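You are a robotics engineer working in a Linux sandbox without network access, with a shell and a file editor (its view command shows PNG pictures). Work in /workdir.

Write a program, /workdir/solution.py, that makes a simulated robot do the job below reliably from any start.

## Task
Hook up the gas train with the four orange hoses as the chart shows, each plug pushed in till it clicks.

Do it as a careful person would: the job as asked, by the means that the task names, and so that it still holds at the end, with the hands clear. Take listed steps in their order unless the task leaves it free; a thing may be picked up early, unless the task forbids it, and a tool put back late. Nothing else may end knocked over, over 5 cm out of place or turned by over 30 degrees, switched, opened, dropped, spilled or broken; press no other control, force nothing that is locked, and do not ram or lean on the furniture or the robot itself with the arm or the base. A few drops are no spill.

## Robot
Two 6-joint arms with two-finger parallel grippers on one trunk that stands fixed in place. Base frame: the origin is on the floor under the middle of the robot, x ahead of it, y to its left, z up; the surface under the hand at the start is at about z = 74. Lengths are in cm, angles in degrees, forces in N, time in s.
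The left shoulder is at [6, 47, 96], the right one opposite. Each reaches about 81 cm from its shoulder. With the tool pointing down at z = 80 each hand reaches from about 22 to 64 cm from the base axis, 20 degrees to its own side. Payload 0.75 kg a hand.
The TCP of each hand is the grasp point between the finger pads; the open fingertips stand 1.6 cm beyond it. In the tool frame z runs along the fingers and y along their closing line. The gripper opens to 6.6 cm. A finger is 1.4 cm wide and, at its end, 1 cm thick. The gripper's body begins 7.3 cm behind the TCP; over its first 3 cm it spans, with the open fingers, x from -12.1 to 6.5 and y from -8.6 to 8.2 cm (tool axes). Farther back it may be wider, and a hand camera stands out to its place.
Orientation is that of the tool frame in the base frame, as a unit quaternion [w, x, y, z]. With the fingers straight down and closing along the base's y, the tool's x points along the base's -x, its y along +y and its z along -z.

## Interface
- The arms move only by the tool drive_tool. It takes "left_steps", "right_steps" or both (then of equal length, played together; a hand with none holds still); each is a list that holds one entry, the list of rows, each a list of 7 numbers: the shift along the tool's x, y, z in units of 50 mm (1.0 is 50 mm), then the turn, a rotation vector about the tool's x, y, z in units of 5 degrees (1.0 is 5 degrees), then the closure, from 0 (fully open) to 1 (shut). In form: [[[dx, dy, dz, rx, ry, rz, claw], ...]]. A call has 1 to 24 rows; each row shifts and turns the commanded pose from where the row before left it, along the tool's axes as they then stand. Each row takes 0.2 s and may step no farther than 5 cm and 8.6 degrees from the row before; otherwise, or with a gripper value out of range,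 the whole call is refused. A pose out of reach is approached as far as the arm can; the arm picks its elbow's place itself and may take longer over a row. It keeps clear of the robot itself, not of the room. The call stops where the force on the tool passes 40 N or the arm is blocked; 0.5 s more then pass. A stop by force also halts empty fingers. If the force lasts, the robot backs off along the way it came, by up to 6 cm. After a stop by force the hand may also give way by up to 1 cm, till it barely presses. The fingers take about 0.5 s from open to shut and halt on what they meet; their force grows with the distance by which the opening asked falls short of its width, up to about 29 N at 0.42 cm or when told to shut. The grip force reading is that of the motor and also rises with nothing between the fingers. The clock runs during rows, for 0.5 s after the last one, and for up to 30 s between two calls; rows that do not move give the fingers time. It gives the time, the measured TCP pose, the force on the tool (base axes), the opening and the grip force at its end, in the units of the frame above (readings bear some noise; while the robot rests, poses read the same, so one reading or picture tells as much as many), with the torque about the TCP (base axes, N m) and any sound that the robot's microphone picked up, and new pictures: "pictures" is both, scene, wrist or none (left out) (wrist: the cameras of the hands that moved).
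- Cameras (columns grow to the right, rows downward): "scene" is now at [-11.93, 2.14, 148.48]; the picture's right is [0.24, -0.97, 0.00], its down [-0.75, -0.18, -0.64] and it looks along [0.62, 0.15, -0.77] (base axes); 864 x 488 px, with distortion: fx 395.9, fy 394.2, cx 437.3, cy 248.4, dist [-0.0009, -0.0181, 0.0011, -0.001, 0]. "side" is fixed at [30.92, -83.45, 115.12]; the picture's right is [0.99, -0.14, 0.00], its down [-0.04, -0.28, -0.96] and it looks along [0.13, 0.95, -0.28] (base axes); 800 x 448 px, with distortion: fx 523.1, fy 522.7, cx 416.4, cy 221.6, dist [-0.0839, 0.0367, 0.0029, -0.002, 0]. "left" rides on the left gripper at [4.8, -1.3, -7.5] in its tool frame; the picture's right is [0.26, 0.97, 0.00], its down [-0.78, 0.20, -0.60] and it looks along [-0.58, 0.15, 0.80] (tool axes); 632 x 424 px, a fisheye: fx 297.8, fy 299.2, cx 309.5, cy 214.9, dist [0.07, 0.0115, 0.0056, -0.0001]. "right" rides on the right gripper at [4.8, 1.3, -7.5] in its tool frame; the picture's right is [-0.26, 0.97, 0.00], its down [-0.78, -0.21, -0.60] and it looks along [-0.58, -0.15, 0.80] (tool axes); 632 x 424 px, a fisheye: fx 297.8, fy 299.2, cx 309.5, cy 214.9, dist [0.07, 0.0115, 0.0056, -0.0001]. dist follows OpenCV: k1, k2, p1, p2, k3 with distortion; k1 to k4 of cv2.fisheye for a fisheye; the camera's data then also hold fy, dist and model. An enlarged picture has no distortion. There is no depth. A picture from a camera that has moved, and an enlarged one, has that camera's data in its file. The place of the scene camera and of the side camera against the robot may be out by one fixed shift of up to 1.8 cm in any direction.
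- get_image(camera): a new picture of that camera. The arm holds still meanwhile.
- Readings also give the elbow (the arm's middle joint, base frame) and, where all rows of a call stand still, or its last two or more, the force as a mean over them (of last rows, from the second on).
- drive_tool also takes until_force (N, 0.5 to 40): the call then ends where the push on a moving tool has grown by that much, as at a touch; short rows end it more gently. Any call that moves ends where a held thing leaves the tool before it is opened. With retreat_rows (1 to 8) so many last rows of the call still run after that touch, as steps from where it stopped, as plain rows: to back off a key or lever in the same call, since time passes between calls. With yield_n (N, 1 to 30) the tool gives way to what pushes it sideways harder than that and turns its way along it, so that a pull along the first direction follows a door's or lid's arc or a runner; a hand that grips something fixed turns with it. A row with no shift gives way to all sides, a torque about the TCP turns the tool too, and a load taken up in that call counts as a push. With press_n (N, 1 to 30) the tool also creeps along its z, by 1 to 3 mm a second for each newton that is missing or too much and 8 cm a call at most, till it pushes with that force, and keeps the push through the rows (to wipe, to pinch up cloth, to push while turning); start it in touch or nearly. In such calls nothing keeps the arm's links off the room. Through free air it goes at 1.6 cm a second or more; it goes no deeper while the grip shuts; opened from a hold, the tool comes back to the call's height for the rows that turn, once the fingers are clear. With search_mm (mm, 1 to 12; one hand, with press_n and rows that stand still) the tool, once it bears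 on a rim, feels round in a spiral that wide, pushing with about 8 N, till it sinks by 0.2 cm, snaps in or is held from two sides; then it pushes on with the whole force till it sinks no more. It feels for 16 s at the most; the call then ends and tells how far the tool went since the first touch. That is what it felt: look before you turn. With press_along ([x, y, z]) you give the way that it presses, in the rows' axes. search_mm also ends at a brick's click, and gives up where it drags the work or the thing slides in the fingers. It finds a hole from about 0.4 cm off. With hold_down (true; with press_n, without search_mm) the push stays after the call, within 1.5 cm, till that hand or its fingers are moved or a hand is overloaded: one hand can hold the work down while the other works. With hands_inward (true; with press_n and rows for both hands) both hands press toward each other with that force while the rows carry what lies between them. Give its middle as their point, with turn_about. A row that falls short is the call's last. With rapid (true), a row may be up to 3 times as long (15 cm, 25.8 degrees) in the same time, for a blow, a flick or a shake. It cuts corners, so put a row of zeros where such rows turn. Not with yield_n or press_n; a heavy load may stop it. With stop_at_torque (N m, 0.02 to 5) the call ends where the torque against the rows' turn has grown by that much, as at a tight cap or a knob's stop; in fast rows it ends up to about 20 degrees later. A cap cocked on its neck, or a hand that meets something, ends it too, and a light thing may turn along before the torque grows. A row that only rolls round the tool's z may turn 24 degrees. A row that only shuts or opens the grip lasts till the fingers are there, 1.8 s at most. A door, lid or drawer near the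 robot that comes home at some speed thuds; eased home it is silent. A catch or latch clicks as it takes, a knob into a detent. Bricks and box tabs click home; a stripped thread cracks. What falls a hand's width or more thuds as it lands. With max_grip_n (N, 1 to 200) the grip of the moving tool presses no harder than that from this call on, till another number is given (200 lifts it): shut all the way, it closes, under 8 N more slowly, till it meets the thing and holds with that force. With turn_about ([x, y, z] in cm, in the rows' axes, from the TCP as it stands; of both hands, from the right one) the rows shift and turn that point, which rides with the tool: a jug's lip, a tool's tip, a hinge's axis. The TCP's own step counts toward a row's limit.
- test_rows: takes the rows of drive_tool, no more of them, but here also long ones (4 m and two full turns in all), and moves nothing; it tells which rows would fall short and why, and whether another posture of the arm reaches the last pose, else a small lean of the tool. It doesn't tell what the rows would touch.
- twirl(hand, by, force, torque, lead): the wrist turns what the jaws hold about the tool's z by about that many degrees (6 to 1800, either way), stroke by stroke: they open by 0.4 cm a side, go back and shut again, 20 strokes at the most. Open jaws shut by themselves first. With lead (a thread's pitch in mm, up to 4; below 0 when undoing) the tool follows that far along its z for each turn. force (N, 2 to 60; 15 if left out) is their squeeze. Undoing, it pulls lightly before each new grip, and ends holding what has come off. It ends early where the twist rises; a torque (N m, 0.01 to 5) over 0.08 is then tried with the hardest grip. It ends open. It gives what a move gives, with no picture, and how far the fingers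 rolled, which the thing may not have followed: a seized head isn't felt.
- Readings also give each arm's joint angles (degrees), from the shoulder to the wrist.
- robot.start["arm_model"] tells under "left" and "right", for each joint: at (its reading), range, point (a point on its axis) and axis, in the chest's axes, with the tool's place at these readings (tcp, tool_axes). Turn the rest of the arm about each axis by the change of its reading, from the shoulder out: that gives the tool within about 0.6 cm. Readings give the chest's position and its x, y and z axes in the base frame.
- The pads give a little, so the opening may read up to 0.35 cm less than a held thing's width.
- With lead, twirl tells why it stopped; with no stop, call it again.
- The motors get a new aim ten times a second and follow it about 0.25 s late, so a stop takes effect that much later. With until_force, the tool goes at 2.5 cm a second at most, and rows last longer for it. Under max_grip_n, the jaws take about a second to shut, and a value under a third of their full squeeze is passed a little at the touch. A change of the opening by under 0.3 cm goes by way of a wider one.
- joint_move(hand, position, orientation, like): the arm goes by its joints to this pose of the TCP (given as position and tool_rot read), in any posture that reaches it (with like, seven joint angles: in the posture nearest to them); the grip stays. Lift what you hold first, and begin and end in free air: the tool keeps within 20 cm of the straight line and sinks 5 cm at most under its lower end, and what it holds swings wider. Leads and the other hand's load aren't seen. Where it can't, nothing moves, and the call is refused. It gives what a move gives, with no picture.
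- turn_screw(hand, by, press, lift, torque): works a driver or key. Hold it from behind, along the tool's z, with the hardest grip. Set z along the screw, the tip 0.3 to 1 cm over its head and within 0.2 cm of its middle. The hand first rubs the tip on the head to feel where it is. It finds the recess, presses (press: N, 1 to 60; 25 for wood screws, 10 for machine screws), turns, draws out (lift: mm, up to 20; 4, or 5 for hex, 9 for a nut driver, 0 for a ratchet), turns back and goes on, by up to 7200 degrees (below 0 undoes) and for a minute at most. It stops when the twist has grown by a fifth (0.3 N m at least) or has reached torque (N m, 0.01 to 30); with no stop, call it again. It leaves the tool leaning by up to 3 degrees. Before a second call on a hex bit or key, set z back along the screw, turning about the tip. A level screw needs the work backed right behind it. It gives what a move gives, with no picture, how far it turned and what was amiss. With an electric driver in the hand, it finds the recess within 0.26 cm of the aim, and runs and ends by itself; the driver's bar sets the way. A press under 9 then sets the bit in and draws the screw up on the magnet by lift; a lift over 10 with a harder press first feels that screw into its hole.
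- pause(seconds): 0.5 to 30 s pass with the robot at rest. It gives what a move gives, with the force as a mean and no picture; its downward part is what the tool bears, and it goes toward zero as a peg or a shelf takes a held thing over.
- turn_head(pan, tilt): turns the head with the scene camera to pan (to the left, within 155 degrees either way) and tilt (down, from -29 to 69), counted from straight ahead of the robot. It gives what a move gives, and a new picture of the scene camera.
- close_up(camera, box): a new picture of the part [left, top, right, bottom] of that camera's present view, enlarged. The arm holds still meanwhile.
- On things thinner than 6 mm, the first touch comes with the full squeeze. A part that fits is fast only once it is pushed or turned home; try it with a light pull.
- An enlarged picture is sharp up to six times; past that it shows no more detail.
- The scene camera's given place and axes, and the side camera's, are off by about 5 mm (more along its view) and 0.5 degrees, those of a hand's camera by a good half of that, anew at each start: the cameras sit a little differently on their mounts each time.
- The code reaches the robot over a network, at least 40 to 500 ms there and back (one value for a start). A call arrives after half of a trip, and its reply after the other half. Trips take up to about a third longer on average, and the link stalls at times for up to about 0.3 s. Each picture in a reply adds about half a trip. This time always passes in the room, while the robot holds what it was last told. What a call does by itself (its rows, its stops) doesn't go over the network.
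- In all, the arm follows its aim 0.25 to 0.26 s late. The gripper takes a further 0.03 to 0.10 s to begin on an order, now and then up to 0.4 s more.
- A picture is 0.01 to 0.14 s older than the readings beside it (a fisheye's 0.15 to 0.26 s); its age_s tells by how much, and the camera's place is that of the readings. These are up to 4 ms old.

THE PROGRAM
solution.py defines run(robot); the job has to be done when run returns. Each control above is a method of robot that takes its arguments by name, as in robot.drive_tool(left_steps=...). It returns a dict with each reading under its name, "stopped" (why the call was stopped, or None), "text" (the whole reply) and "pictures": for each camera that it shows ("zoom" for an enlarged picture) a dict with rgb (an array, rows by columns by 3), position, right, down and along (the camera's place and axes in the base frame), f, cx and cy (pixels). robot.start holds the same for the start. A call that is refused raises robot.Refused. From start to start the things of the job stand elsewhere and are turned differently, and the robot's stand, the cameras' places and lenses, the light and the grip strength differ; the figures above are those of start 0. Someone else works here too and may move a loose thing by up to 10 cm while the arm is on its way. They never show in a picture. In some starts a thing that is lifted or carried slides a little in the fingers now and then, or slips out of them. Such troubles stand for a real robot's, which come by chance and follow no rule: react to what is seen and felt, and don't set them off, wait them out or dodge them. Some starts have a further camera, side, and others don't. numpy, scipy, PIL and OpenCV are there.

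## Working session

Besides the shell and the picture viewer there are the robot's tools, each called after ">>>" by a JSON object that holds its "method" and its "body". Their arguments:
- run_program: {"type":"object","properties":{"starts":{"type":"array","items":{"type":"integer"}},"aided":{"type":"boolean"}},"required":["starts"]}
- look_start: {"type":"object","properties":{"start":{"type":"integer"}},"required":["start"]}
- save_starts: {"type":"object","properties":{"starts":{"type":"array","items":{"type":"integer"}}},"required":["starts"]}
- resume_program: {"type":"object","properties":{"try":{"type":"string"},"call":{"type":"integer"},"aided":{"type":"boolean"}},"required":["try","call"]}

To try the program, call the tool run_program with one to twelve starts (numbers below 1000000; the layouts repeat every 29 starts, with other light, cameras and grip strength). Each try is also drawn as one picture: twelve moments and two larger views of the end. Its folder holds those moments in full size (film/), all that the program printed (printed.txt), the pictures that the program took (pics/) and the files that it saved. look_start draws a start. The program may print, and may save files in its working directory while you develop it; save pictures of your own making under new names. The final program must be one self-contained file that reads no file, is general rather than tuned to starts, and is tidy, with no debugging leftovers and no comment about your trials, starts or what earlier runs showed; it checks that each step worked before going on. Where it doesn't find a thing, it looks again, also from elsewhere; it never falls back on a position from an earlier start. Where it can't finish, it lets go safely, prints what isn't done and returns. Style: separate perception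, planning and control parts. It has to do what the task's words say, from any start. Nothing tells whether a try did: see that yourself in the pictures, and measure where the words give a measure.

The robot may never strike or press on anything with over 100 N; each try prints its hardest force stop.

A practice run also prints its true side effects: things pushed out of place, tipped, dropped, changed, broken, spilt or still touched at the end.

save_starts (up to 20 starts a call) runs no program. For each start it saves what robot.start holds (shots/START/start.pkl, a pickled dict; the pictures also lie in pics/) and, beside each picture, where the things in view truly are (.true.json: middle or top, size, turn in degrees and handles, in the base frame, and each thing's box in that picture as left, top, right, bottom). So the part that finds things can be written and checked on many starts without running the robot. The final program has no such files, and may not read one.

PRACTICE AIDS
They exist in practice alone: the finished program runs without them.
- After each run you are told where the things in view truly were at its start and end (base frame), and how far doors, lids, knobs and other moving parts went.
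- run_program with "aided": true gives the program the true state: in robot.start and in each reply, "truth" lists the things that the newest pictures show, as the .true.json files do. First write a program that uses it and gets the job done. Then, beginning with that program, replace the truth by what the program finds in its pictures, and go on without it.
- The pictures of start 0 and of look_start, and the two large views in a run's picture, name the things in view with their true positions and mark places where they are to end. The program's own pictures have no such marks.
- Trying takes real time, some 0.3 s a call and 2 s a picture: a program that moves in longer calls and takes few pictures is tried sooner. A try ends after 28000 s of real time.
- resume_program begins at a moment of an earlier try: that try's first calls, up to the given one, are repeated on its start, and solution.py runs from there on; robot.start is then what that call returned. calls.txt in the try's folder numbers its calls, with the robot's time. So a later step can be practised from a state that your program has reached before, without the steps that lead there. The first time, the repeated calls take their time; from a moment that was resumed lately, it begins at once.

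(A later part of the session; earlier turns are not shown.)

```bash
cd /workdir && cat src/60_job.py
```

```text
# ----------------------------------------------------------------------------
# The job
# ----------------------------------------------------------------------------
def port_name(port):
    return "the {1} port of the {0}".format(*PORTS[port])


class Job:
    """The steps of the work, each checked before the next."""

    SETBACKS_ALLOWED, RECOVERIES_ALLOWED, STEPS_ALLOWED = 16, 6, 70
    HOVER = 0.5
    # Where the nose is tried, ahead of the hole and to its left as the hand's camera sees them.
    TRIES = ((0.22, 0.0), (0.44, 0.0), (0.0, 0.0), (0.22, 0.15), (0.22, -0.15), (0.66, 0.0), (-0.22, 0.0))

    def __init__(self, robot):
        self.rig = Rig(robot)
        self.arms = self.rig.arms
        self.rack = None
        # What must be added to the places that the head's camera gives, and what each arm adds to a port's.
        self.scene_shift = np.zeros(3)
        self.port_shifts = {hand: np.zeros(3) for hand in HANDS}
        # For a hand that holds something: the path on which it can put it down.
        self.ways_down = {}
        self.failed_pinches, self.failed_plans, self.setbacks = [], [], 0
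        # What has been tried for a hose that dangles from a port.
        self.tried = {}

    # Moving and looking round --------------------------------------------------
    def travel(self, arm, goal, speed=14.0, hoses=()):
        arm.move(*route(arm.hand, self.rack, arm.aim, goal, arm.opening, hoses), speed=speed)

    def park(self, hands=HANDS, hoses=()):
        paths = {}
        for hand in hands:
            arm = self.arms[hand]
            if not arm.is_parked:
                paths[arm] = (route(hand, self.rack, arm.aim, parked(hand), arm.opening, hoses) if self.rack
                              else joint_path(hand, arm.aim, parked(hand)))
        if paths:
            self.rig.move(paths)

    def overview(self):
        """The head's view of the bench. It also tells where the rack is and which ports are open."""
        self.park()
        scene = [(x, y, z) for x, z in ((18, BENCH_Z), (56, PORT_Z + 2)) for y in (-42, 42)]
        for pan, tilt in ((0, 52), (15, 46), (-15, 46)):
            view = self.rig.overview(scene, pan, tilt)
            if self.rack is None and (ports := find_ports(view)) is not None:
                self.scene_shift, ports = true_to_scale(view, ports)
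                self.rack = Rack(ports)
            if self.rack:
                view = view.placed(view.pose.shifted(self.scene_shift))
                self.rack.plugged -= open_ports(view, self.rack.ports)
                return view
        raise Setback("the rack was not found")

    def survey_by_hand(self, arm):
        """The hoses that a hand's camera sees, also where the robot's stand hides them from the head."""
        arm.opening = FULL_OPENING
        self.travel(arm, surveying(arm.hand, self.rack))
        arm.grip(FULL_OPENING)
        hoses = BenchMap(arm.picture(), *self.rack.forecourt, hidden=arm.finger_mask()).find_hoses()
        self.park()
        return hoses

    def surveys(self, view):
        """The hoses on the bench: as the head sees them, and then as each hand does."""
        yield BenchMap(view, *self.rack.forecourt).find_hoses()
        for arm in self.arms.values():
            yield self.survey_by_hand(arm)

    # Taking a hose from the bench ---------------------------------------------
    @staticmethod
    def bench_map(arm, centre, reach):
        return BenchMap(arm.picture(), centre - reach, centre + reach, centre[2], arm.finger_mask())

    def look_for_hose(self, arm, pinch, hoses):
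        """How far the hose lies from where the head's camera saw it."""
        plug = pinch.hose.plugs[0]
        self.travel(arm, pinch.lookout().backed(2.5))
        for farther in (0.0, -3.5, 3.5):
            arm.move(pinch.lookout(farther), speed=6.0)
            shift, plugs = self.bench_map(arm, plug.point, 13.0).shift_from(hoses, 6.0)
            if shift is not None and distances([plug.point + shift], [p.point for p in plugs])[0] < 1.2:
                return shift
        raise Setback("the hose is no longer where it lay")

    def pinch_hose(self, pinch, hoses):
        arm = self.arms[pinch.hand]
        arm.opening = pinch.opening
        shift = self.look_for_hose(arm, pinch, hoses)
        for height, reach in ((8.0, 1.3), (3.2, 1.1), (1.6, 0.8)):
            arm.advance(pinch.pose(shift).backed(height))
            aside = self.bench_map(arm, pinch.spot + shift, 5.0).snap_to_hose(pinch.piece + shift, reach)
            if aside is None:
                raise Setback("the hose is no longer where it lay")
            shift = shift + aside
        self.touch_bench(arm, pinch.pose(shift))
        if pinch.lean:
            arm.move(arm.aim.shifted(-0.012 * abs(pinch.lean) * UP), speed=3.0)
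        arm.grip(0.0, rows=4)
        arm.move(arm.aim.backed(4.5), speed=5.0)
        if not 0.25 < arm.width < 0.92:
            raise Setback("the fingers did not close on one hose")
        self.ways_down[arm.hand] = way_down(arm.hand, self.rack, LIFT_TIP)

    @staticmethod
    def touch_bench(arm, goal):
        """Step along the fingers till their tips rest lightly on the bench."""
        free = arm.support
        for _ in range(9):
            offset, lag = goal.local(arm.pose.point), arm.lag
            step = max(0.45, -offset[2] - 0.8)
            arm.move(arm.aim.shifted(goal.axes @ [*np.clip(-offset[:2], -0.3, 0.3), step]), speed=3.0)
            progress = goal.local(arm.pose.point)[2] - offset[2]
            friction = 8.0 if offset[2] + progress < -1.2 else 2.0 if progress < 0.35 * step else 5.0
            if arm.support > free + friction:
                return arm.relax(lag)
        raise Setback("the fingertips did not find the bench")

    # Taking a hanging plug ---------------------------------------------------
    @staticmethod
    def look_for_plug(arm, guess, radius):
        view = arm.enlarged([guess.along(NOSE_END), guess.along(FERRULE_END - 1.0)], radius)
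        plug = PlugFinder(view).find(guess, radius)
        if plug and plug.point[2] > BENCH_Z + 2.0 and plug.axis[2] < -0.65 and not arm.hides(plug.point):
            return plug
        return None

    def spot_hanging_plug(self, arm, guess, heading, hoses):
        """Face a plug that should hang about there, and find it."""
        arm.opening = FULL_OPENING
        lookout, middle = watching(guess, heading), 1.2 * arm.camera.pose.point[1]
        self.travel(arm, with_room(self.rack, lookout.backed(2.0)), hoses=hoses)
        for lower, aside, radius in ((0, 0, 7.0), (0, 3.5, 9.0), (0, -3.5, 9.0), (3, 0, 10.0), (-3, 0, 10.0)):
            place = Pose(lookout.world([lower, middle + aside, -0.5 * (radius - 7.0)]), lookout.axes)
            arm.move(with_room(self.rack, place), speed=6.0)
            plug = self.look_for_plug(arm, guess, radius)
            if plug and self.rack.clearance(plug.point[None]) > 0.5 and plug.point[0] < self.rack.x - 2.0:
                arm.opening = CATCH_OPENING
                return Pose(plug.point, frame_along(plug.axis + guess.axis, plug.axes[:, 0]))
        raise Setback("the hanging plug was not found")

    def take_plug(self, arm, plug, heading):
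        """Close in on a plug before the hand and grip it; gives its pose in the tool's frame."""
        arm.advance(catching(arm.hand, self.rack, plug, heading).backed(4.5))
        for count, radius in enumerate((3.5, 1.5, 1.5, 1.5, 1.5, 1.5)):
            seen = self.look_for_plug(arm, plug, radius) or self.look_for_plug(arm, plug, 2 * radius)
            if seen is None:
                raise Setback("the plug went out of sight")
            plug = Pose(seen.point, frame_along(seen.axis + max(count, 0.5) * plug.axis, seen.axes[:, 0]))
            held = arm.pose.inverse() @ plug
            if np.all(np.abs(GRIPPED_PLUG.local(held.point)) < [0.4, 0.3 * arm.opening - 0.5, 0.3 + 0.03 * count]):
                arm.grip(0.0, rows=5)
                if 1.1 < arm.width < 1.85:
                    return Pose(held.point * [1, 0, 1], frame_along(held.axis * [1, 0, 1] + NOSE_IN_TOOL, held.axes[:, 0]))
                break
            arm.advance(catching(arm.hand, self.rack, plug, heading))
        raise Setback("the fingers did not close on the plug")

    def hand_over(self, plan):
        """Lift the pinched hose and pass its far plug to the other hand."""
        giver, taker = self.arms[plan.pinch.hand], self.arms[plan.hand]
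        lifted, line, plug = plan_handover(self.rack, plan)
        x, y, _ = giver.aim.point
        clear = pinching(np.array([min(x, self.rack.x - 13), y, 86.0]), plan.pinch.heading, max(plan.pinch.tip, 15), 0.0)
        giver.move(clear, *joint_path(giver.hand, clear, lifted), speed=8.0)
        held = self.take_plug(taker, self.spot_hanging_plug(taker, plug, plan.heading, line), plan.heading)
        raised = gripping(Pose([*plug.point[:2], PORT_Z + 6.0], POINTING_DOWN), plan.heading)
        line, plug = hanging_hose((raised @ GRIPPED_PLUG).along(FERRULE_END), plan.arch, 90, HOSE_LENGTH)
        lowered = pinching(line[int(len(line) * plan.pinch.long_end / HOSE_LENGTH)], plan.arch + 180, LIFT_TIP, 0.0)
        self.rig.move({taker: [raised], giver: [lowered]}, 6.0)
        self.ways_down = {taker.hand: way_down(taker.hand, self.rack, 0.0)}
        giver.grip(3.5)
        giver.move(giver.aim.backed(7.0), *joint_path(giver.hand, giver.aim.backed(7.0), parked(giver.hand)))
        return held

    # Plugging in -------------------------------------------------------------
    def sight(self, arm, port, held, mouth, radius=0.0):
        """One more picture's word on the held plug, in the tool's frame, and on the port's mouth."""
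        plug = arm.pose @ held.pose
        view = arm.enlarged([plug.along(FERRULE_END - 0.3), mouth.pose.along(-PORT_H)], 1.1 + 0.7 * radius)
        plug, found = PlugFinder(view).locate(plug), PortFinder(view, PORTS[port][1]).locate(mouth.pose, radius)
        if plug:
            held.add(arm.pose.inverse() @ plug)
        if found:
            mouth.add(found)
        return plug and found

    def line_up(self, arm, port, heading, held, mouth, offset):
        """Bring the nose to this offset over the hole; gives its height there."""
        aside = offset[0] * heading_vector(heading) + offset[1] * heading_vector(heading + 90)
        for count in range(9):
            if not self.sight(arm, port, held, mouth):
                arm.settle()
                continue
            plug, up = arm.pose @ held.pose, mouth.pose.axis
            miss = mouth.pose.along(self.HOVER) + across(aside, up) - plug.along(NOSE_END)
            if angle_between(plug.axis, -up) > 7.0:
                arm.move(arm.allowing_for_lag(over_port(held.pose, mouth.pose, heading, 1.2)), speed=4.0)
                arm.settle()
            elif np.linalg.norm(across(miss, up)) > 0.1 + 0.01 * count or abs(miss @ up) > 0.3:
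                arm.nudge(miss)
            else:
                return self.HOVER - miss @ up
        raise Setback(f"the plug could not be lined up with {port_name(port)}")

    def push_home(self, arm, height):
        """Feel whether the nose enters, and if so push till the plug clicks."""
        hover, lag, level, clicks = arm.aim, arm.lag, arm.pose.point[2] - height, self.rig.clicks
        arm.sink(height + 0.4)
        arm.push(5.0)
        for count in range(12):
            arm.push(3.5)
            depth = level - arm.pose.point[2]
            if self.rig.clicks > clicks and depth > 0.6:
                arm.push(3.5)
                arm.relax(lag)
                return True
            if depth < min(0.34 + 0.07 * count, 0.7) or arm.support > 26.0:
                break
        arm.move(hover.shifted(0.5 * UP), speed=3.0)
        arm.settle()
        return False

    def learn_port(self, hand, port, place):
        """Keep where a hand found a port. The first one also tells how far off the rack stands."""
        if not self.scene_shift[0]:
            shift = (place - self.rack.ports[port]) * X_AXIS
            self.scene_shift, self.rack.ports = self.scene_shift + shift, self.rack.ports + shift
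        self.port_shifts[hand] = place - self.rack.ports[port]

    def plug_in(self, arm, port, heading, held):
        """Carry the held plug to the port and push it home."""
        heading = (port_heading(arm.hand, self.rack, port, heading, held) or (0, heading))[1]
        held = Average(held, 2)
        mouth = Average(Pose(self.rack.ports[port] + self.port_shifts[arm.hand], np.eye(3)), 0)

        def over(height, before):
            return over_port(held.pose, mouth.pose, heading, height).shifted(-before * heading_vector(heading))

        self.travel(arm, over(3.5, 4.0), speed=8.0)
        for height, before in ((2.5, 3.5), (2.0, 5.0), (3.0, 7.0)):
            arm.move(arm.allowing_for_lag(over(height, before)), speed=4.0)
            if self.sight(arm, port, held, mouth, 1.0 + before):
                break
        else:
            raise Setback(f"{port_name(port)} or the plug for it was not seen")
        arm.move(arm.allowing_for_lag(over(1.8, 0.5)), speed=4.0)
        self.sight(arm, port, held, mouth, 1.0)
        arm.move(arm.allowing_for_lag(over(0.8, 0.0)), speed=4.0)
        arm.settle()
        self.learn_port(arm.hand, port, mouth.pose.point)
        for offset in self.TRIES:
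            if self.push_home(arm, self.line_up(arm, port, heading, held, mouth, offset)):
                self.rack.plugged.add(port)
                self.ways_down.clear()
                return self.let_go(arm)
        raise Setback(f"the plug did not go into {port_name(port)}")

    @staticmethod
    def let_go(arm):
        arm.grip(max(arm.opening, RELEASE_OPENING))
        arm.move(arm.aim.backed(7.0), speed=10.0)

    def take_seated_plug(self, port, arch):
        """Grip a plug in its port; gives the arm, the plug in the tool's frame and how far it can be turned."""
        plan = plan_swing(self.rack, port, arch)
        if plan is None:
            raise Setback(f"the plug in {port_name(port)} is out of reach")
        hand, start, end = plan
        arm = self.arms[hand]
        plug = upright_plug(self.rack.ports[port] + self.port_shifts[hand], -HEX_END)
        arm.opening = RELEASE_OPENING
        self.travel(arm, gripping(plug, start).backed(9.0))
        arm.move(gripping(plug, start).backed(7.0), speed=6.0)
        plug = self.look_for_plug(arm, plug, 2.5)
        if plug is None:
            raise Setback(f"the plug in {port_name(port)} was not found")
        return arm, self.take_plug(arm, plug, start), end - start

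    def unplug(self, port, arch):
        arm = self.take_seated_plug(port, arch)[0]
        self.ways_down[arm.hand] = way_down(arm.hand, self.rack, 0.0)
        arm.move(arm.aim.shifted(5.0 * UP), speed=2.0)
        raise Setback("a hose had to be taken off again")

    def swing_forward(self, port, arch):
        """Turn a seated plug in its port, so that its hose hangs before the rack."""
        arm, held, angle = self.take_seated_plug(port, arch)
        lag = arm.lag
        count = int(abs(angle) / 12) + 1
        for _ in range(count):
            plug = arm.pose @ held
            turned = Pose(plug.point, turn(plug.axis, -angle / count) @ plug.axes) @ held.inverse()
            if joint_room(arm.hand, [turned, turned.backed(7.0)]) < 5.0:
                break
            arm.move(lag @ turned, speed=5.0)
        arm.push(12.0)
        arm.relax(lag)
        self.let_go(arm)

    # The links ---------------------------------------------------------------
    def begin_link(self, view):
        """Take a hose from the bench and plug one end in, or first lay it where that can be done."""
        for hoses in self.surveys(view):
            plan = plan_link(self.rack, self.open_links(), hoses, self.failed_pinches, self.failed_plans)
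            pinch = plan.pinch if plan else plan_fetch(self.rack, hoses, self.failed_pinches)
            if pinch:
                break
        else:
            raise Setback("no hose lies within reach")
        self.failed_pinches.append(pinch)
        self.pinch_hose(pinch, hoses)
        if not plan:
            raise Setback("a hose had to be moved first")
        self.failed_plans.append(plan)
        self.plug_in(self.arms[plan.hand], plan.first, plan.heading, self.hand_over(plan))
        self.failed_pinches, self.failed_plans, self.tried[plan.first] = [], [], []

    def finish_link(self, view, first, second):
        """Plug in the end that dangles from the first port, or first bring it before the rack."""
        arch = find_arch(view, {arch: dangling(self.rack, first, arch)[0] for arch in range(-180, 180, 3)})
        line, plug = dangling(self.rack, first, arch)
        tried = self.tried.setdefault(first, [])
        if len(tried) % 8 == 7:
            tried.append("unplug")
            return self.unplug(first, arch)
        awkward = abs(arch) < 113 - 4 * tried.count("swing")
        missed = tried[-1:] == ["take"] and abs(abs(arch) - handiest_arch(self.rack)) > 8
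        plan = plan_second_plug(self.rack, second, plug, arch, (0, 15, -15)[tried.count("take") % 3])
        if awkward or missed or not plan:
            tried.append("swing")
            return self.swing_forward(first, arch)
        tried.append("take")
        hand, at_plug, at_port = plan
        arm = self.arms[hand]
        held = self.take_plug(arm, self.spot_hanging_plug(arm, plug, at_plug, line), at_plug)
        self.ways_down[hand] = [arm.aim]
        self.plug_in(arm, second, at_port, held)

    def recover(self, attempt):
        """Put down what the hands hold, the empty hand going first, and bring both back."""
        for arm in sorted(self.arms.values(), key=lambda arm: arm.hand in self.ways_down):
            way = self.ways_down.get(arm.hand)
            if way and arm.width > 0.25 and attempt < 3:
                arm.move(arm.aim.shifted(2.0 * UP), speed=4.0)
                self.travel(arm, way[0], speed=8.0)
                arm.move(*way, speed=6.0)
            self.ways_down.pop(arm.hand, None)
            if not arm.is_parked:
                arm.grip(max(arm.opening, RELEASE_OPENING))
                arm.move(arm.aim.shifted(3.0 * (attempt > 1) * UP), arm.aim.backed(7.0).shifted(3.0 * (attempt - 1) * UP))
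                self.park([arm.hand])
                arm.fix_aim()

    def open_links(self):
        return [link for link in LINKS if not (self.rack and self.rack.plugged >= set(link))]

    def next_step(self):
        """Look at the bench and do what is due; tells whether anything was."""
        view = self.overview()
        begun = [ports for link in self.open_links() for ports in (link, link[::-1]) if ports[0] in self.rack.plugged]
        if begun:
            self.finish_link(view, *begun[0])
        elif self.open_links():
            self.begin_link(view)
        else:
            return False
        return True

    def work(self):
        in_a_row = 0
        for _ in range(self.STEPS_ALLOWED):
            try:
                if in_a_row:
                    self.recover(in_a_row)
                elif self.setbacks > self.SETBACKS_ALLOWED or not self.next_step():
                    break
                in_a_row = 0
            except Setback as setback:
                print("Setback:", setback)
                self.setbacks, in_a_row = self.setbacks + 1, in_a_row + 1
                if in_a_row > self.RECOVERIES_ALLOWED:
                    break
        for first, second in self.open_links():
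            print(f"Not done: {port_name(first)} is not joined to {port_name(second)}.")


def run(robot):
    Job(robot).work()
```

```bash
cd /workdir && cat src/10_rack.py src/20_bench.py devlog.py show.sh seg.sh x_unplug.py
```

```text
# ----------------------------------------------------------------------------
# Perception: the rack
# ----------------------------------------------------------------------------
def colour_masks(rgb):
    r, g, b = np.moveaxis(np.asarray(rgb, np.float32), -1, 0)
    return {"red": r > 0.72 * (g + b), "blue": b > 0.7 * (r + g),
            "white": np.min(rgb, -1) > 0.68 * np.max(rgb, -1)}


def colour_name(rgb):
    return next((name for name, shows in colour_masks(rgb).items() if shows), None)


def find_holes(view):
    """The places and colours of open ports: dark holes in coloured tops."""
    step = 0.08
    xs, ys = np.arange(36, 64, step), np.arange(-46, 46, step)
    grid = np.stack(np.meshgrid(xs, ys, [PORT_Z], indexing="ij"), -1)[:, :, 0]
    top = blurred(sample(view.rgb, view.project(grid)), 0.1 / step)
    value = top.max(-1)
    shifts = [np.round(0.75 / step * heading_vector(a)[:2]).astype(int) for a in range(0, 360, 30)]
    ring = np.array([np.roll(value, shift, (0, 1)) for shift in shifts])
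    depth = blurred((np.sort(ring, 0)[1] - value) / (ring.mean(0) + 20), 0.08 / step)
    peaks = (depth == ndimage.maximum_filter(depth, int(1.5 / step))) & (depth > 0.2)
    holes = []
    for i, j in np.argwhere(peaks & view.shows(grid, 8)):
        around = np.array([top[(i + a) % len(xs), (j + b) % len(ys)] for a, b in shifts])
        names = [colour_name(rgb) for rgb in around]
        colour = colour_name(np.median(around, 0))
        if colour and names.count(colour) >= 9:
            holes.append((grid[i, j], colour))
    return holes


def open_ports(view, ports):
    """The ports whose holes show."""
    return {k for place, colour in find_holes(view) for k, port in enumerate(ports)
            if colour == PORTS[k][1] and np.linalg.norm(place - port) < 0.5}


def find_ports(view):
    """The eight ports, left to right: the rack's row, laid through the holes that show."""
    holes = find_holes(view)
    places = np.array([hole[0] for hole in holes]).reshape(-1, 3)
    fits = np.array([[hole[1] == colour for hole in holes] for _, colour in PORTS])
    options = np.argwhere(fits)
    best = []
    for (i, a), (j, b) in itertools.combinations(options, 2):
        span = PORT_OFFSETS[j] - PORT_OFFSETS[i]
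        if span < 20:
            continue
        along = (places[b] - places[a]) / span
        if abs(np.linalg.norm(along) - 1) > 0.06 or along[1] > -0.8:
            continue
        row = places[a] + np.outer(PORT_OFFSETS - PORT_OFFSETS[i], along)
        misses = np.linalg.norm(row[:, None] - places, axis=-1) + 9.0 * ~fits
        matched = [(k, misses[k].argmin()) for k in range(len(PORTS)) if misses[k].min() < 0.4]
        best = max(best, matched, key=len)
    if len(best) < 6:
        return None
    ports, seen = np.array(best).T
    along, first = np.polyfit(PORT_OFFSETS[ports], places[seen], 1)
    return first + np.outer(PORT_OFFSETS, along)


def true_to_scale(view, ports):
    """The row's known length tells how high the camera truly is: its shift, and the ports from there."""
    stretch = np.linalg.norm(ports[-1] - ports[0]) / PORT_OFFSETS[-1]
    rays = (ports - view.pose.point) / stretch
    shift = (PORT_Z - rays[0, 2] - view.pose.point[2]) * UP
    return shift, view.pose.point + shift + rays


# ----------------------------------------------------------------------------
# Perception: hoses that lie on the bench
# ----------------------------------------------------------------------------
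TRACE_STEP = 0.5


def orangeness(rgb):
    """1 on a hose, 0 elsewhere."""
    r, g, b = np.moveaxis(np.asarray(rgb, np.float32) + 4.0, -1, 0)
    return (np.clip(((r - b) / r - 0.42) / 0.2, 0, 1) * np.clip((0.72 - g / r) / 0.1, 0, 1)
            * np.clip(((g - b) / r - 0.05) / 0.08, 0, 1))


def greenness(rgb):
    """The bench's colour, alike in light and shade."""
    r, g, b = np.moveaxis(np.log(np.asarray(rgb, np.float32) + 4.0), -1, 0)
    return g - (r + b) / 2


class Hose:
    """A hose on the bench: its centre line from its first plug on, the plugs that show, and
    how strongly the picture says that something lies across it."""

    def __init__(self, line, plugs, covered):
        self.line, self.plugs, self.covered = line, plugs, covered

    def shifted(self, shift):
        return Hose(self.line + shift, [plug.shifted(shift) for plug in self.plugs], self.covered)

    def from_each_end(self):
        both = [self, Hose(self.line[::-1], self.plugs[::-1], self.covered)]
        return both[:len(self.plugs)]


class BenchMap:
    """A part of the bench as seen from straight above."""

    STEP = 0.0625

    def __init__(self, view, low, high, level=BENCH_Z + 0.75, hidden=None):
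        self.origin = np.array([*low[:2], level])
        xs, ys = (np.arange(a, b, self.STEP) for a, b in zip(low[:2], high[:2]))
        pixels = view.project(np.stack(np.meshgrid(xs, ys, [level], indexing="ij"), -1)[:, :, 0])
        self.seen = np.all((pixels > 0) & (pixels < view.size - 1), -1)
        if hidden is not None:
            self.seen &= sample(hidden, pixels) == 0
        self.rgb = blurred(sample(view.rgb, pixels), 0.05 / self.STEP)
        self.orange = (orangeness(self.rgb) * self.seen).astype(np.float32)
        near = (blurred(self.orange, 1.5 / self.STEP) > 0.02) & self.seen
        if not near.any():
            near = ~near
        value, green = self.rgb.mean(-1), greenness(self.rgb)
        darker = np.clip((0.9 - value / (np.percentile(value[near], 70) + 1)) / 0.15, 0, 1)
        greyer = np.clip((np.percentile(green[near], 70) - green - 0.03) / 0.05, 0, 1)
        self.dark = (darker * greyer * (1 - self.orange) * self.seen).astype(np.float32)
        self.glow = np.maximum(self.rgb[..., 0] - self.rgb[..., 2], 0) * self.orange
        ridge = blurred(self.glow, 0.12 / self.STEP)
        full = np.percentile(np.append(ridge[self.orange > 0.9], 1.0), 85)
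        self.ridge = np.minimum(ridge / full, 1.0).astype(np.float32)

    def at(self, image, points):
        return sample(image, (np.asarray(points)[..., 1::-1] - self.origin[1::-1]) / self.STEP)

    def spots(self, mask, every):
        return np.argwhere(mask[::every, ::every]) * every * self.STEP + self.origin[:2]

    def plug_score(self, middles, headings):
        nose = np.stack([np.cos(headings), np.sin(headings)], -1)[:, None]
        side = nose[..., ::-1] * [-1, 1]

        def mean(image, alongs, sides):
            a, s = np.array(list(itertools.product(alongs, sides))).T
            return self.at(image, middles[:, None] + a[:, None] * nose + s[:, None] * side).mean(-1)

        lengthwise = np.linspace(-1.1, 1.1, 7)
        body = mean(self.dark, lengthwise, np.linspace(-0.62, 0.62, 5))
        flanks = [mean(self.dark, lengthwise, (s, 1.15 * s)) for s in (-1.15, 1.15)]
        ends = mean(self.dark, (-1.55, 1.55), (-0.65, 0.0, 0.65))
        hose = mean(self.orange, (-2.3, -2.7, -3.1), (-0.35, 0.0, 0.35))
        ferrule = mean(self.orange, (-1.4, -1.7), (-0.2, 0.0, 0.2))
        return body * (1 - 0.25 * sum(flanks) - 0.5 * ends) * np.minimum(hose / 0.55, 1) - 0.4 * ferrule

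    def find_plugs(self):
        solid = blurred(self.dark, 0.45 / self.STEP) > 0.6
        beside = ndimage.maximum_filter(self.orange, int(5.5 / self.STEP)) > 0.8
        spots = self.spots(solid & beside, 3)
        if not len(spots):
            return []
        headings = np.radians(np.arange(0, 360, 10))
        scores = np.array([self.plug_score(spots, np.full(len(spots), h)) for h in headings])
        score, heading = scores.max(0), headings[scores.argmax(0)]
        fine = np.array(list(itertools.product(np.linspace(-0.2, 0.2, 7), np.linspace(-0.2, 0.2, 7),
                                               np.radians(np.arange(-9, 10, 3)))))
        plugs = []
        while score.max() > 0.45:
            k = score.argmax()
            tries = np.append(spots[k], heading[k]) + fine
            weights = np.exp(60 * self.plug_score(tries[:, :2], tries[:, 2]).astype(float))
            x, y, h = weights @ tries / weights.sum()
            plugs.append(Pose([x, y, self.origin[2]], frame_along(heading_vector(np.degrees(h)), UP)))
            score[np.linalg.norm(spots - spots[k], axis=1) < 1.45] = 0
        return plugs

    def trace(self, plug, others):
        """Follow the hose from a plug; gives its centre line and the plug at its far end."""
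        step, turns = TRACE_STEP, np.radians([-14, -8, -3, 0, 3, 8, 14])
        start = plug.along(FERRULE_END)[:2]
        paths = (start + np.outer(np.linspace(-0.4, 0.4, 5), plug.axes[:2, 1]))[:, None]
        headings, costs = np.full(5, np.radians(heading_of(-plug.axis))), np.zeros(5)
        best = (np.inf, None, None)
        for count in range(1, int((HOSE_LENGTH + 1.5) / step) + 1):
            parent = np.repeat(np.arange(len(paths)), len(turns))
            bend = np.tile(turns, len(paths))
            headings = headings[parent] + bend
            forward = np.stack([np.cos(headings), np.sin(headings)], -1)
            ends = paths[parent, -1] + step * forward
            costs = costs[parent] + 1 - self.at(self.ridge, ends) + 12 * bend ** 2
            order = np.argsort(costs)
            cells = np.round(np.c_[ends / 0.1, headings / 0.1][order]) @ [4e6, 1e3, 1]
            keep = order[np.sort(np.unique(cells, return_index=True)[1])[:700]]
            paths = np.concatenate([paths[parent[keep]], ends[keep, None]], 1)
            headings, costs, forward = headings[keep], costs[keep], forward[keep]
            short = HOSE_LENGTH - count * step
            if abs(short) < step / 2 and costs[0] + 14 < best[0]:
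                best = (costs[0] + 14, paths[0], None)
            for other in others if abs(short) <= 1.5 else ():
                miss = np.linalg.norm(paths[:, -1] - other.along(FERRULE_END)[:2], axis=1)
                total = costs + 4 * miss ** 2 + 20 * (1 - forward @ other.axis[:2]) + short ** 2
                if total.min() < best[0]:
                    best = (total.min(), paths[total.argmin()], other)
        return best

    def covering(self, line):
        """The deepest dark stroke across the middle of a hose."""
        dense = ndimage.zoom(line, (6, 1), order=1)[8:-8]
        side = unit(np.gradient(dense, axis=0))[:, ::-1] * [-1, 1]
        glow = np.max([self.at(self.glow, dense + s * side) for s in (-0.08, 0.0, 0.08)], 0)
        glow = ndimage.gaussian_filter1d(glow, 0.8)
        return float(np.max(1 - glow / (ndimage.percentile_filter(glow, 70, 90) + 1e-3)))

    def find_hoses(self):
        plugs = self.find_plugs()
        traces = [(*self.trace(p, [q for q in plugs if q is not p]), p) for p in plugs]
        hoses, used = [], set()
        for _, line, far, near in sorted(traces, key=lambda t: t[0]):
            if id(near) in used:
                continue
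            ends = [near] if far is None or id(far) in used else [near, far]
            used.update(id(p) for p in ends)
            visible = line[:np.flatnonzero(self.at(self.orange, line) > 0.5).max(initial=6) + 1]
            level = np.full(len(visible), BENCH_Z + HOSE_R)
            hoses.append(Hose(np.c_[visible, level], ends, self.covering(visible)))
        return hoses

    def shift_from(self, hoses, reach):
        """How far hoses that another camera saw must be moved to lie as this map shows them."""
        orange = self.spots(self.orange > 0.8, 4)
        lines = np.concatenate([hose.line for hose in hoses])[:, :2]
        known = [plug for hose in hoses for plug in hose.plugs]
        best, plugs = (0.5, None), self.find_plugs()
        for here, there in itertools.product(plugs, known):
            shift = (here.point - there.point) * [1, 1, 0]
            if np.linalg.norm(shift) < reach and here.axis @ there.axis > 0.92:
                near = orange[np.linalg.norm(orange - here.point[:2], axis=1) < 12]
                misses = distances(near - shift[:2], lines)
                agreement = np.mean(np.clip(1.5 - misses, 0, 1)) - 0.01 * np.linalg.norm(shift)
                best = max(best, (agreement, shift), key=lambda option: option[0])
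        return best[1], plugs

    def snap_to_hose(self, line, reach):
        """The sideways shift that lays a short piece of centre line on the hose, if one is there."""
        side = np.cross(UP, unit(line[-1] - line[0]))
        shifts = np.arange(-reach, reach + 0.01, 0.05)
        widths = np.linspace(-HOSE_R, HOSE_R, 7)
        places = line + (shifts[:, None] + widths)[..., None, None] * side
        scores = self.at(self.orange, places).mean((1, 2))
        if scores.max() < 0.4:
            return None
        peak = shifts[np.argmax(scores - 0.1 * np.abs(shifts))]
        weights = scores ** 2 * (np.abs(shifts - peak) < 0.5)
        return side * (weights @ shifts) / weights.sum()


def find_arch(view, lines):
    """Of the lines on which a hose may hang, given by name, the one that the picture shows."""
    apart = ndimage.distance_transform_edt(orangeness(blurred(view.rgb, 1.0)) < 0.5).astype(np.float32)
    return min(lines, key=lambda name: np.minimum(
        sample(apart, view.project(lines[name])) / view.scale_at(lines[name]), 3.0).mean())




# ---- dev logging ----
import pickle as _pk, time as _tm
np.set_printoptions(precision=2,suppress=True,linewidth=220)
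_S={'n':0,'pic':0,'t':0,'truth':[],'rec':[],'last':None}
_LOG=open('log.txt','w'); _print=print
def _p(*a): _print(f"[{_S['n']:3d} {_S['t']:5.0f}s]",*a,file=_LOG,flush=True)
def print(*a): _p(*a); _print(f"[{_S['n']}]",' '.join(map(str,a))[:90])
class _Spy:
    def __init__(s,robot): s._r=robot; s.start=robot.start; s.Refused=robot.Refused
    def __getattr__(s,name):
        f=getattr(s._r,name)
        def g(**k):
            r=f(**k); _S['n']+=1; _S['t']=r.get('time',_S['t'])
            T=r.get('truth')
            if T and r.get('pictures'): _S['truth']=[t for t in (T['things'] if isinstance(T,dict) else T) if t['name']=='hose plug']
            if name in('drive_tool','joint_move','pause'):
                _S['last']=r
                x=[l for l in r['text'].split('\n') if not l.startswith(('left_','right_','time','chest','head','stops so far')) and 'joints allow' not in l]
                hs=[h for h in HANDS if h+'_steps' in k or k.get('hand')==h]
                _p('   ',' | '.join(f"{h[0]} {np.array(r[h+'_position'])} F{np.round(r[h+'_wrist_force']).astype(int)} w{r[h+'_width']} q{np.round(r[h+'_joint angles']).astype(int)[[0,1,3,4,5,6]]}" for h in hs),x or '')
            return r
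        return g
def _near(p):
    if not _S['truth']: return ''
    t=min(_S['truth'],key=lambda t:np.linalg.norm(np.array(t['centre'])-p)); return f"true {t['centre']} yaw {t['yaw']} tilt {t['tilt']}"
def _wrapfit(cls,name):
    f=getattr(cls,name); depth=_S.setdefault('d',[0])
    def g(self,guess,*a,**k):
        depth[0]+=1; t=_tm.process_time(); r=f(self,guess,*a,**k); depth[0]-=1
        if depth[0]==0:
            _p(cls.__name__,name,'None' if r is None else f"{r.point} {r.axis} s{r.score:.2f} d{r.point-guess.point}",_near(guess.point if r is None else r.point) if cls is PlugFinder else '')
            L=_S['last']
            _S['rec'].append(dict(cls=cls.__name__,fn=name,n=_S['n'],cam=self.view.pose.point,centre=self.view.centre,guess=(guess.point,guess.axes),args=a,colour=getattr(self,'colour',None),res=r and (r.point,r.axes,float(r.score)),truth=_S['truth'],
                 tools={h:(L[h+'_position'],L[h+'_tool_rot'],L[h+'_width']) for h in HANDS}))
            _pk.dump(_S['rec'],open('rec.pkl','wb'))
        return r
    setattr(cls,name,g)
for _c in (PlugFinder,PortFinder):
    for _n in ('find','refine','locate'): _wrapfit(_c,_n)
_pi=PortFinder.__init__
def _pinit(self,view,colour): _pi(self,view,colour); self.colour=colour
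PortFinder.__init__=_pinit
def _wrap(cls,name,show=None):
    f=cls.__dict__[name]; st=isinstance(f,staticmethod); f=f.__func__ if st else f
    def g(*a,**k):
        if show is None: _p('==',name,[x for x in a if isinstance(x,(int,float,str))])
        r=f(*a,**k)
        if show: _p(name,show(r,*a))
        return r
    setattr(cls,name,staticmethod(g) if st else g)
for _n in list(Job.__dict__):
    if _n in ('survey_by_hand','pinch_hose','touch_bench','take_plug','spot_hanging_plug','hand_over','plug_in','recover','finish_link','begin_link','swing_forward','push_home','unplug','bring_within_reach'): _wrap(Job,_n)
_wrap(BenchMap,'shift_from',lambda r,*a:(r[0],[p.point[:2] for p in r[1]]))
_wrap(BenchMap,'snap_to_hose',lambda r,*a:r)
_wrap(BenchMap,'find_hoses',lambda r,*a:[([p.point[:2].round(1).tolist() for p in h.plugs],round(h.covered,2)) for h in r])
def _sight(r,job,arm,port,held,mouth,*a):
    held,mouth=held.pose,mouth.pose; P=arm.pose@held; n=P.along(NOSE_END)-mouth.point; ah=unit(across(arm.pose.axis,mouth.axis)); B=np.array([ah,np.cross(mouth.axis,ah),mouth.axis])
    return f"nose(ahead,left,up) {B@n} tilt {np.degrees(B@P.axis)[:2].round(0)} held {GRIPPED_PLUG.local(held.point)} {np.degrees(GRIPPED_PLUG.axes.T@held.axis)[:2].round(0)}"
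_wrap(Job,'sight',_sight)
_wrap(Job,'line_up',lambda r,*a:(a[-1],r))
_op=open_ports
def open_ports(*a):
    r=_op(*a); _p('OPEN',sorted(r)); return r
_fa=find_arch
def find_arch(*a):
    r=_fa(*a); _p('ARCH',r); return r
_pl=plan_link
def plan_link(*a):
    t=_tm.process_time(); p=_pl(*a)
    if p: _p('PLAN',p.link,p.hand,'heading',p.heading,'arch',p.arch,'pinch',p.pinch.spot,'long',p.pinch.long_end,'hd',round(p.pinch.heading),'tip',p.pinch.tip,'lean',p.pinch.lean,'open',round(p.pinch.opening,1),'cpu',round(_tm.process_time()-t,1))
    return p
_run=run
def run(robot):
    try: _run(_Spy(robot))
    except Exception as e:
        import traceback; _p(traceback.format_exc()); print('CRASH',repr(e))
#!/bin/sh
for d in "$@"; do echo "--- $d"; grep "PLAN\|Setback\|Not done\|ARCH\|swing\|unplug\|bring_\|stopped\|pop\|thud\|Trace" $d/log.txt | cut -c1-140; grep line_up $d/log.txt | sed 's/.*line_up ((\(.*\)), .*/\1/' | sort | uniq -c | tr '\n' ';'; echo; done
#!/bin/sh
awk -F'[][]' -v a=$2 -v b=$3 '{split($2,x," "); if (x[1]>=a && x[1]<=b) print}' runs/$1/log.txt | cut -c1-${4:-230}

_fl=Job.finish_link; _cnt=[0]
def _forced(self,view,first,second):
    _cnt[0]+=1
    if _cnt[0]==2: self.tried[first]=['take']*7
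    return _fl(self,view,first,second)
Job.finish_link=_forced
```

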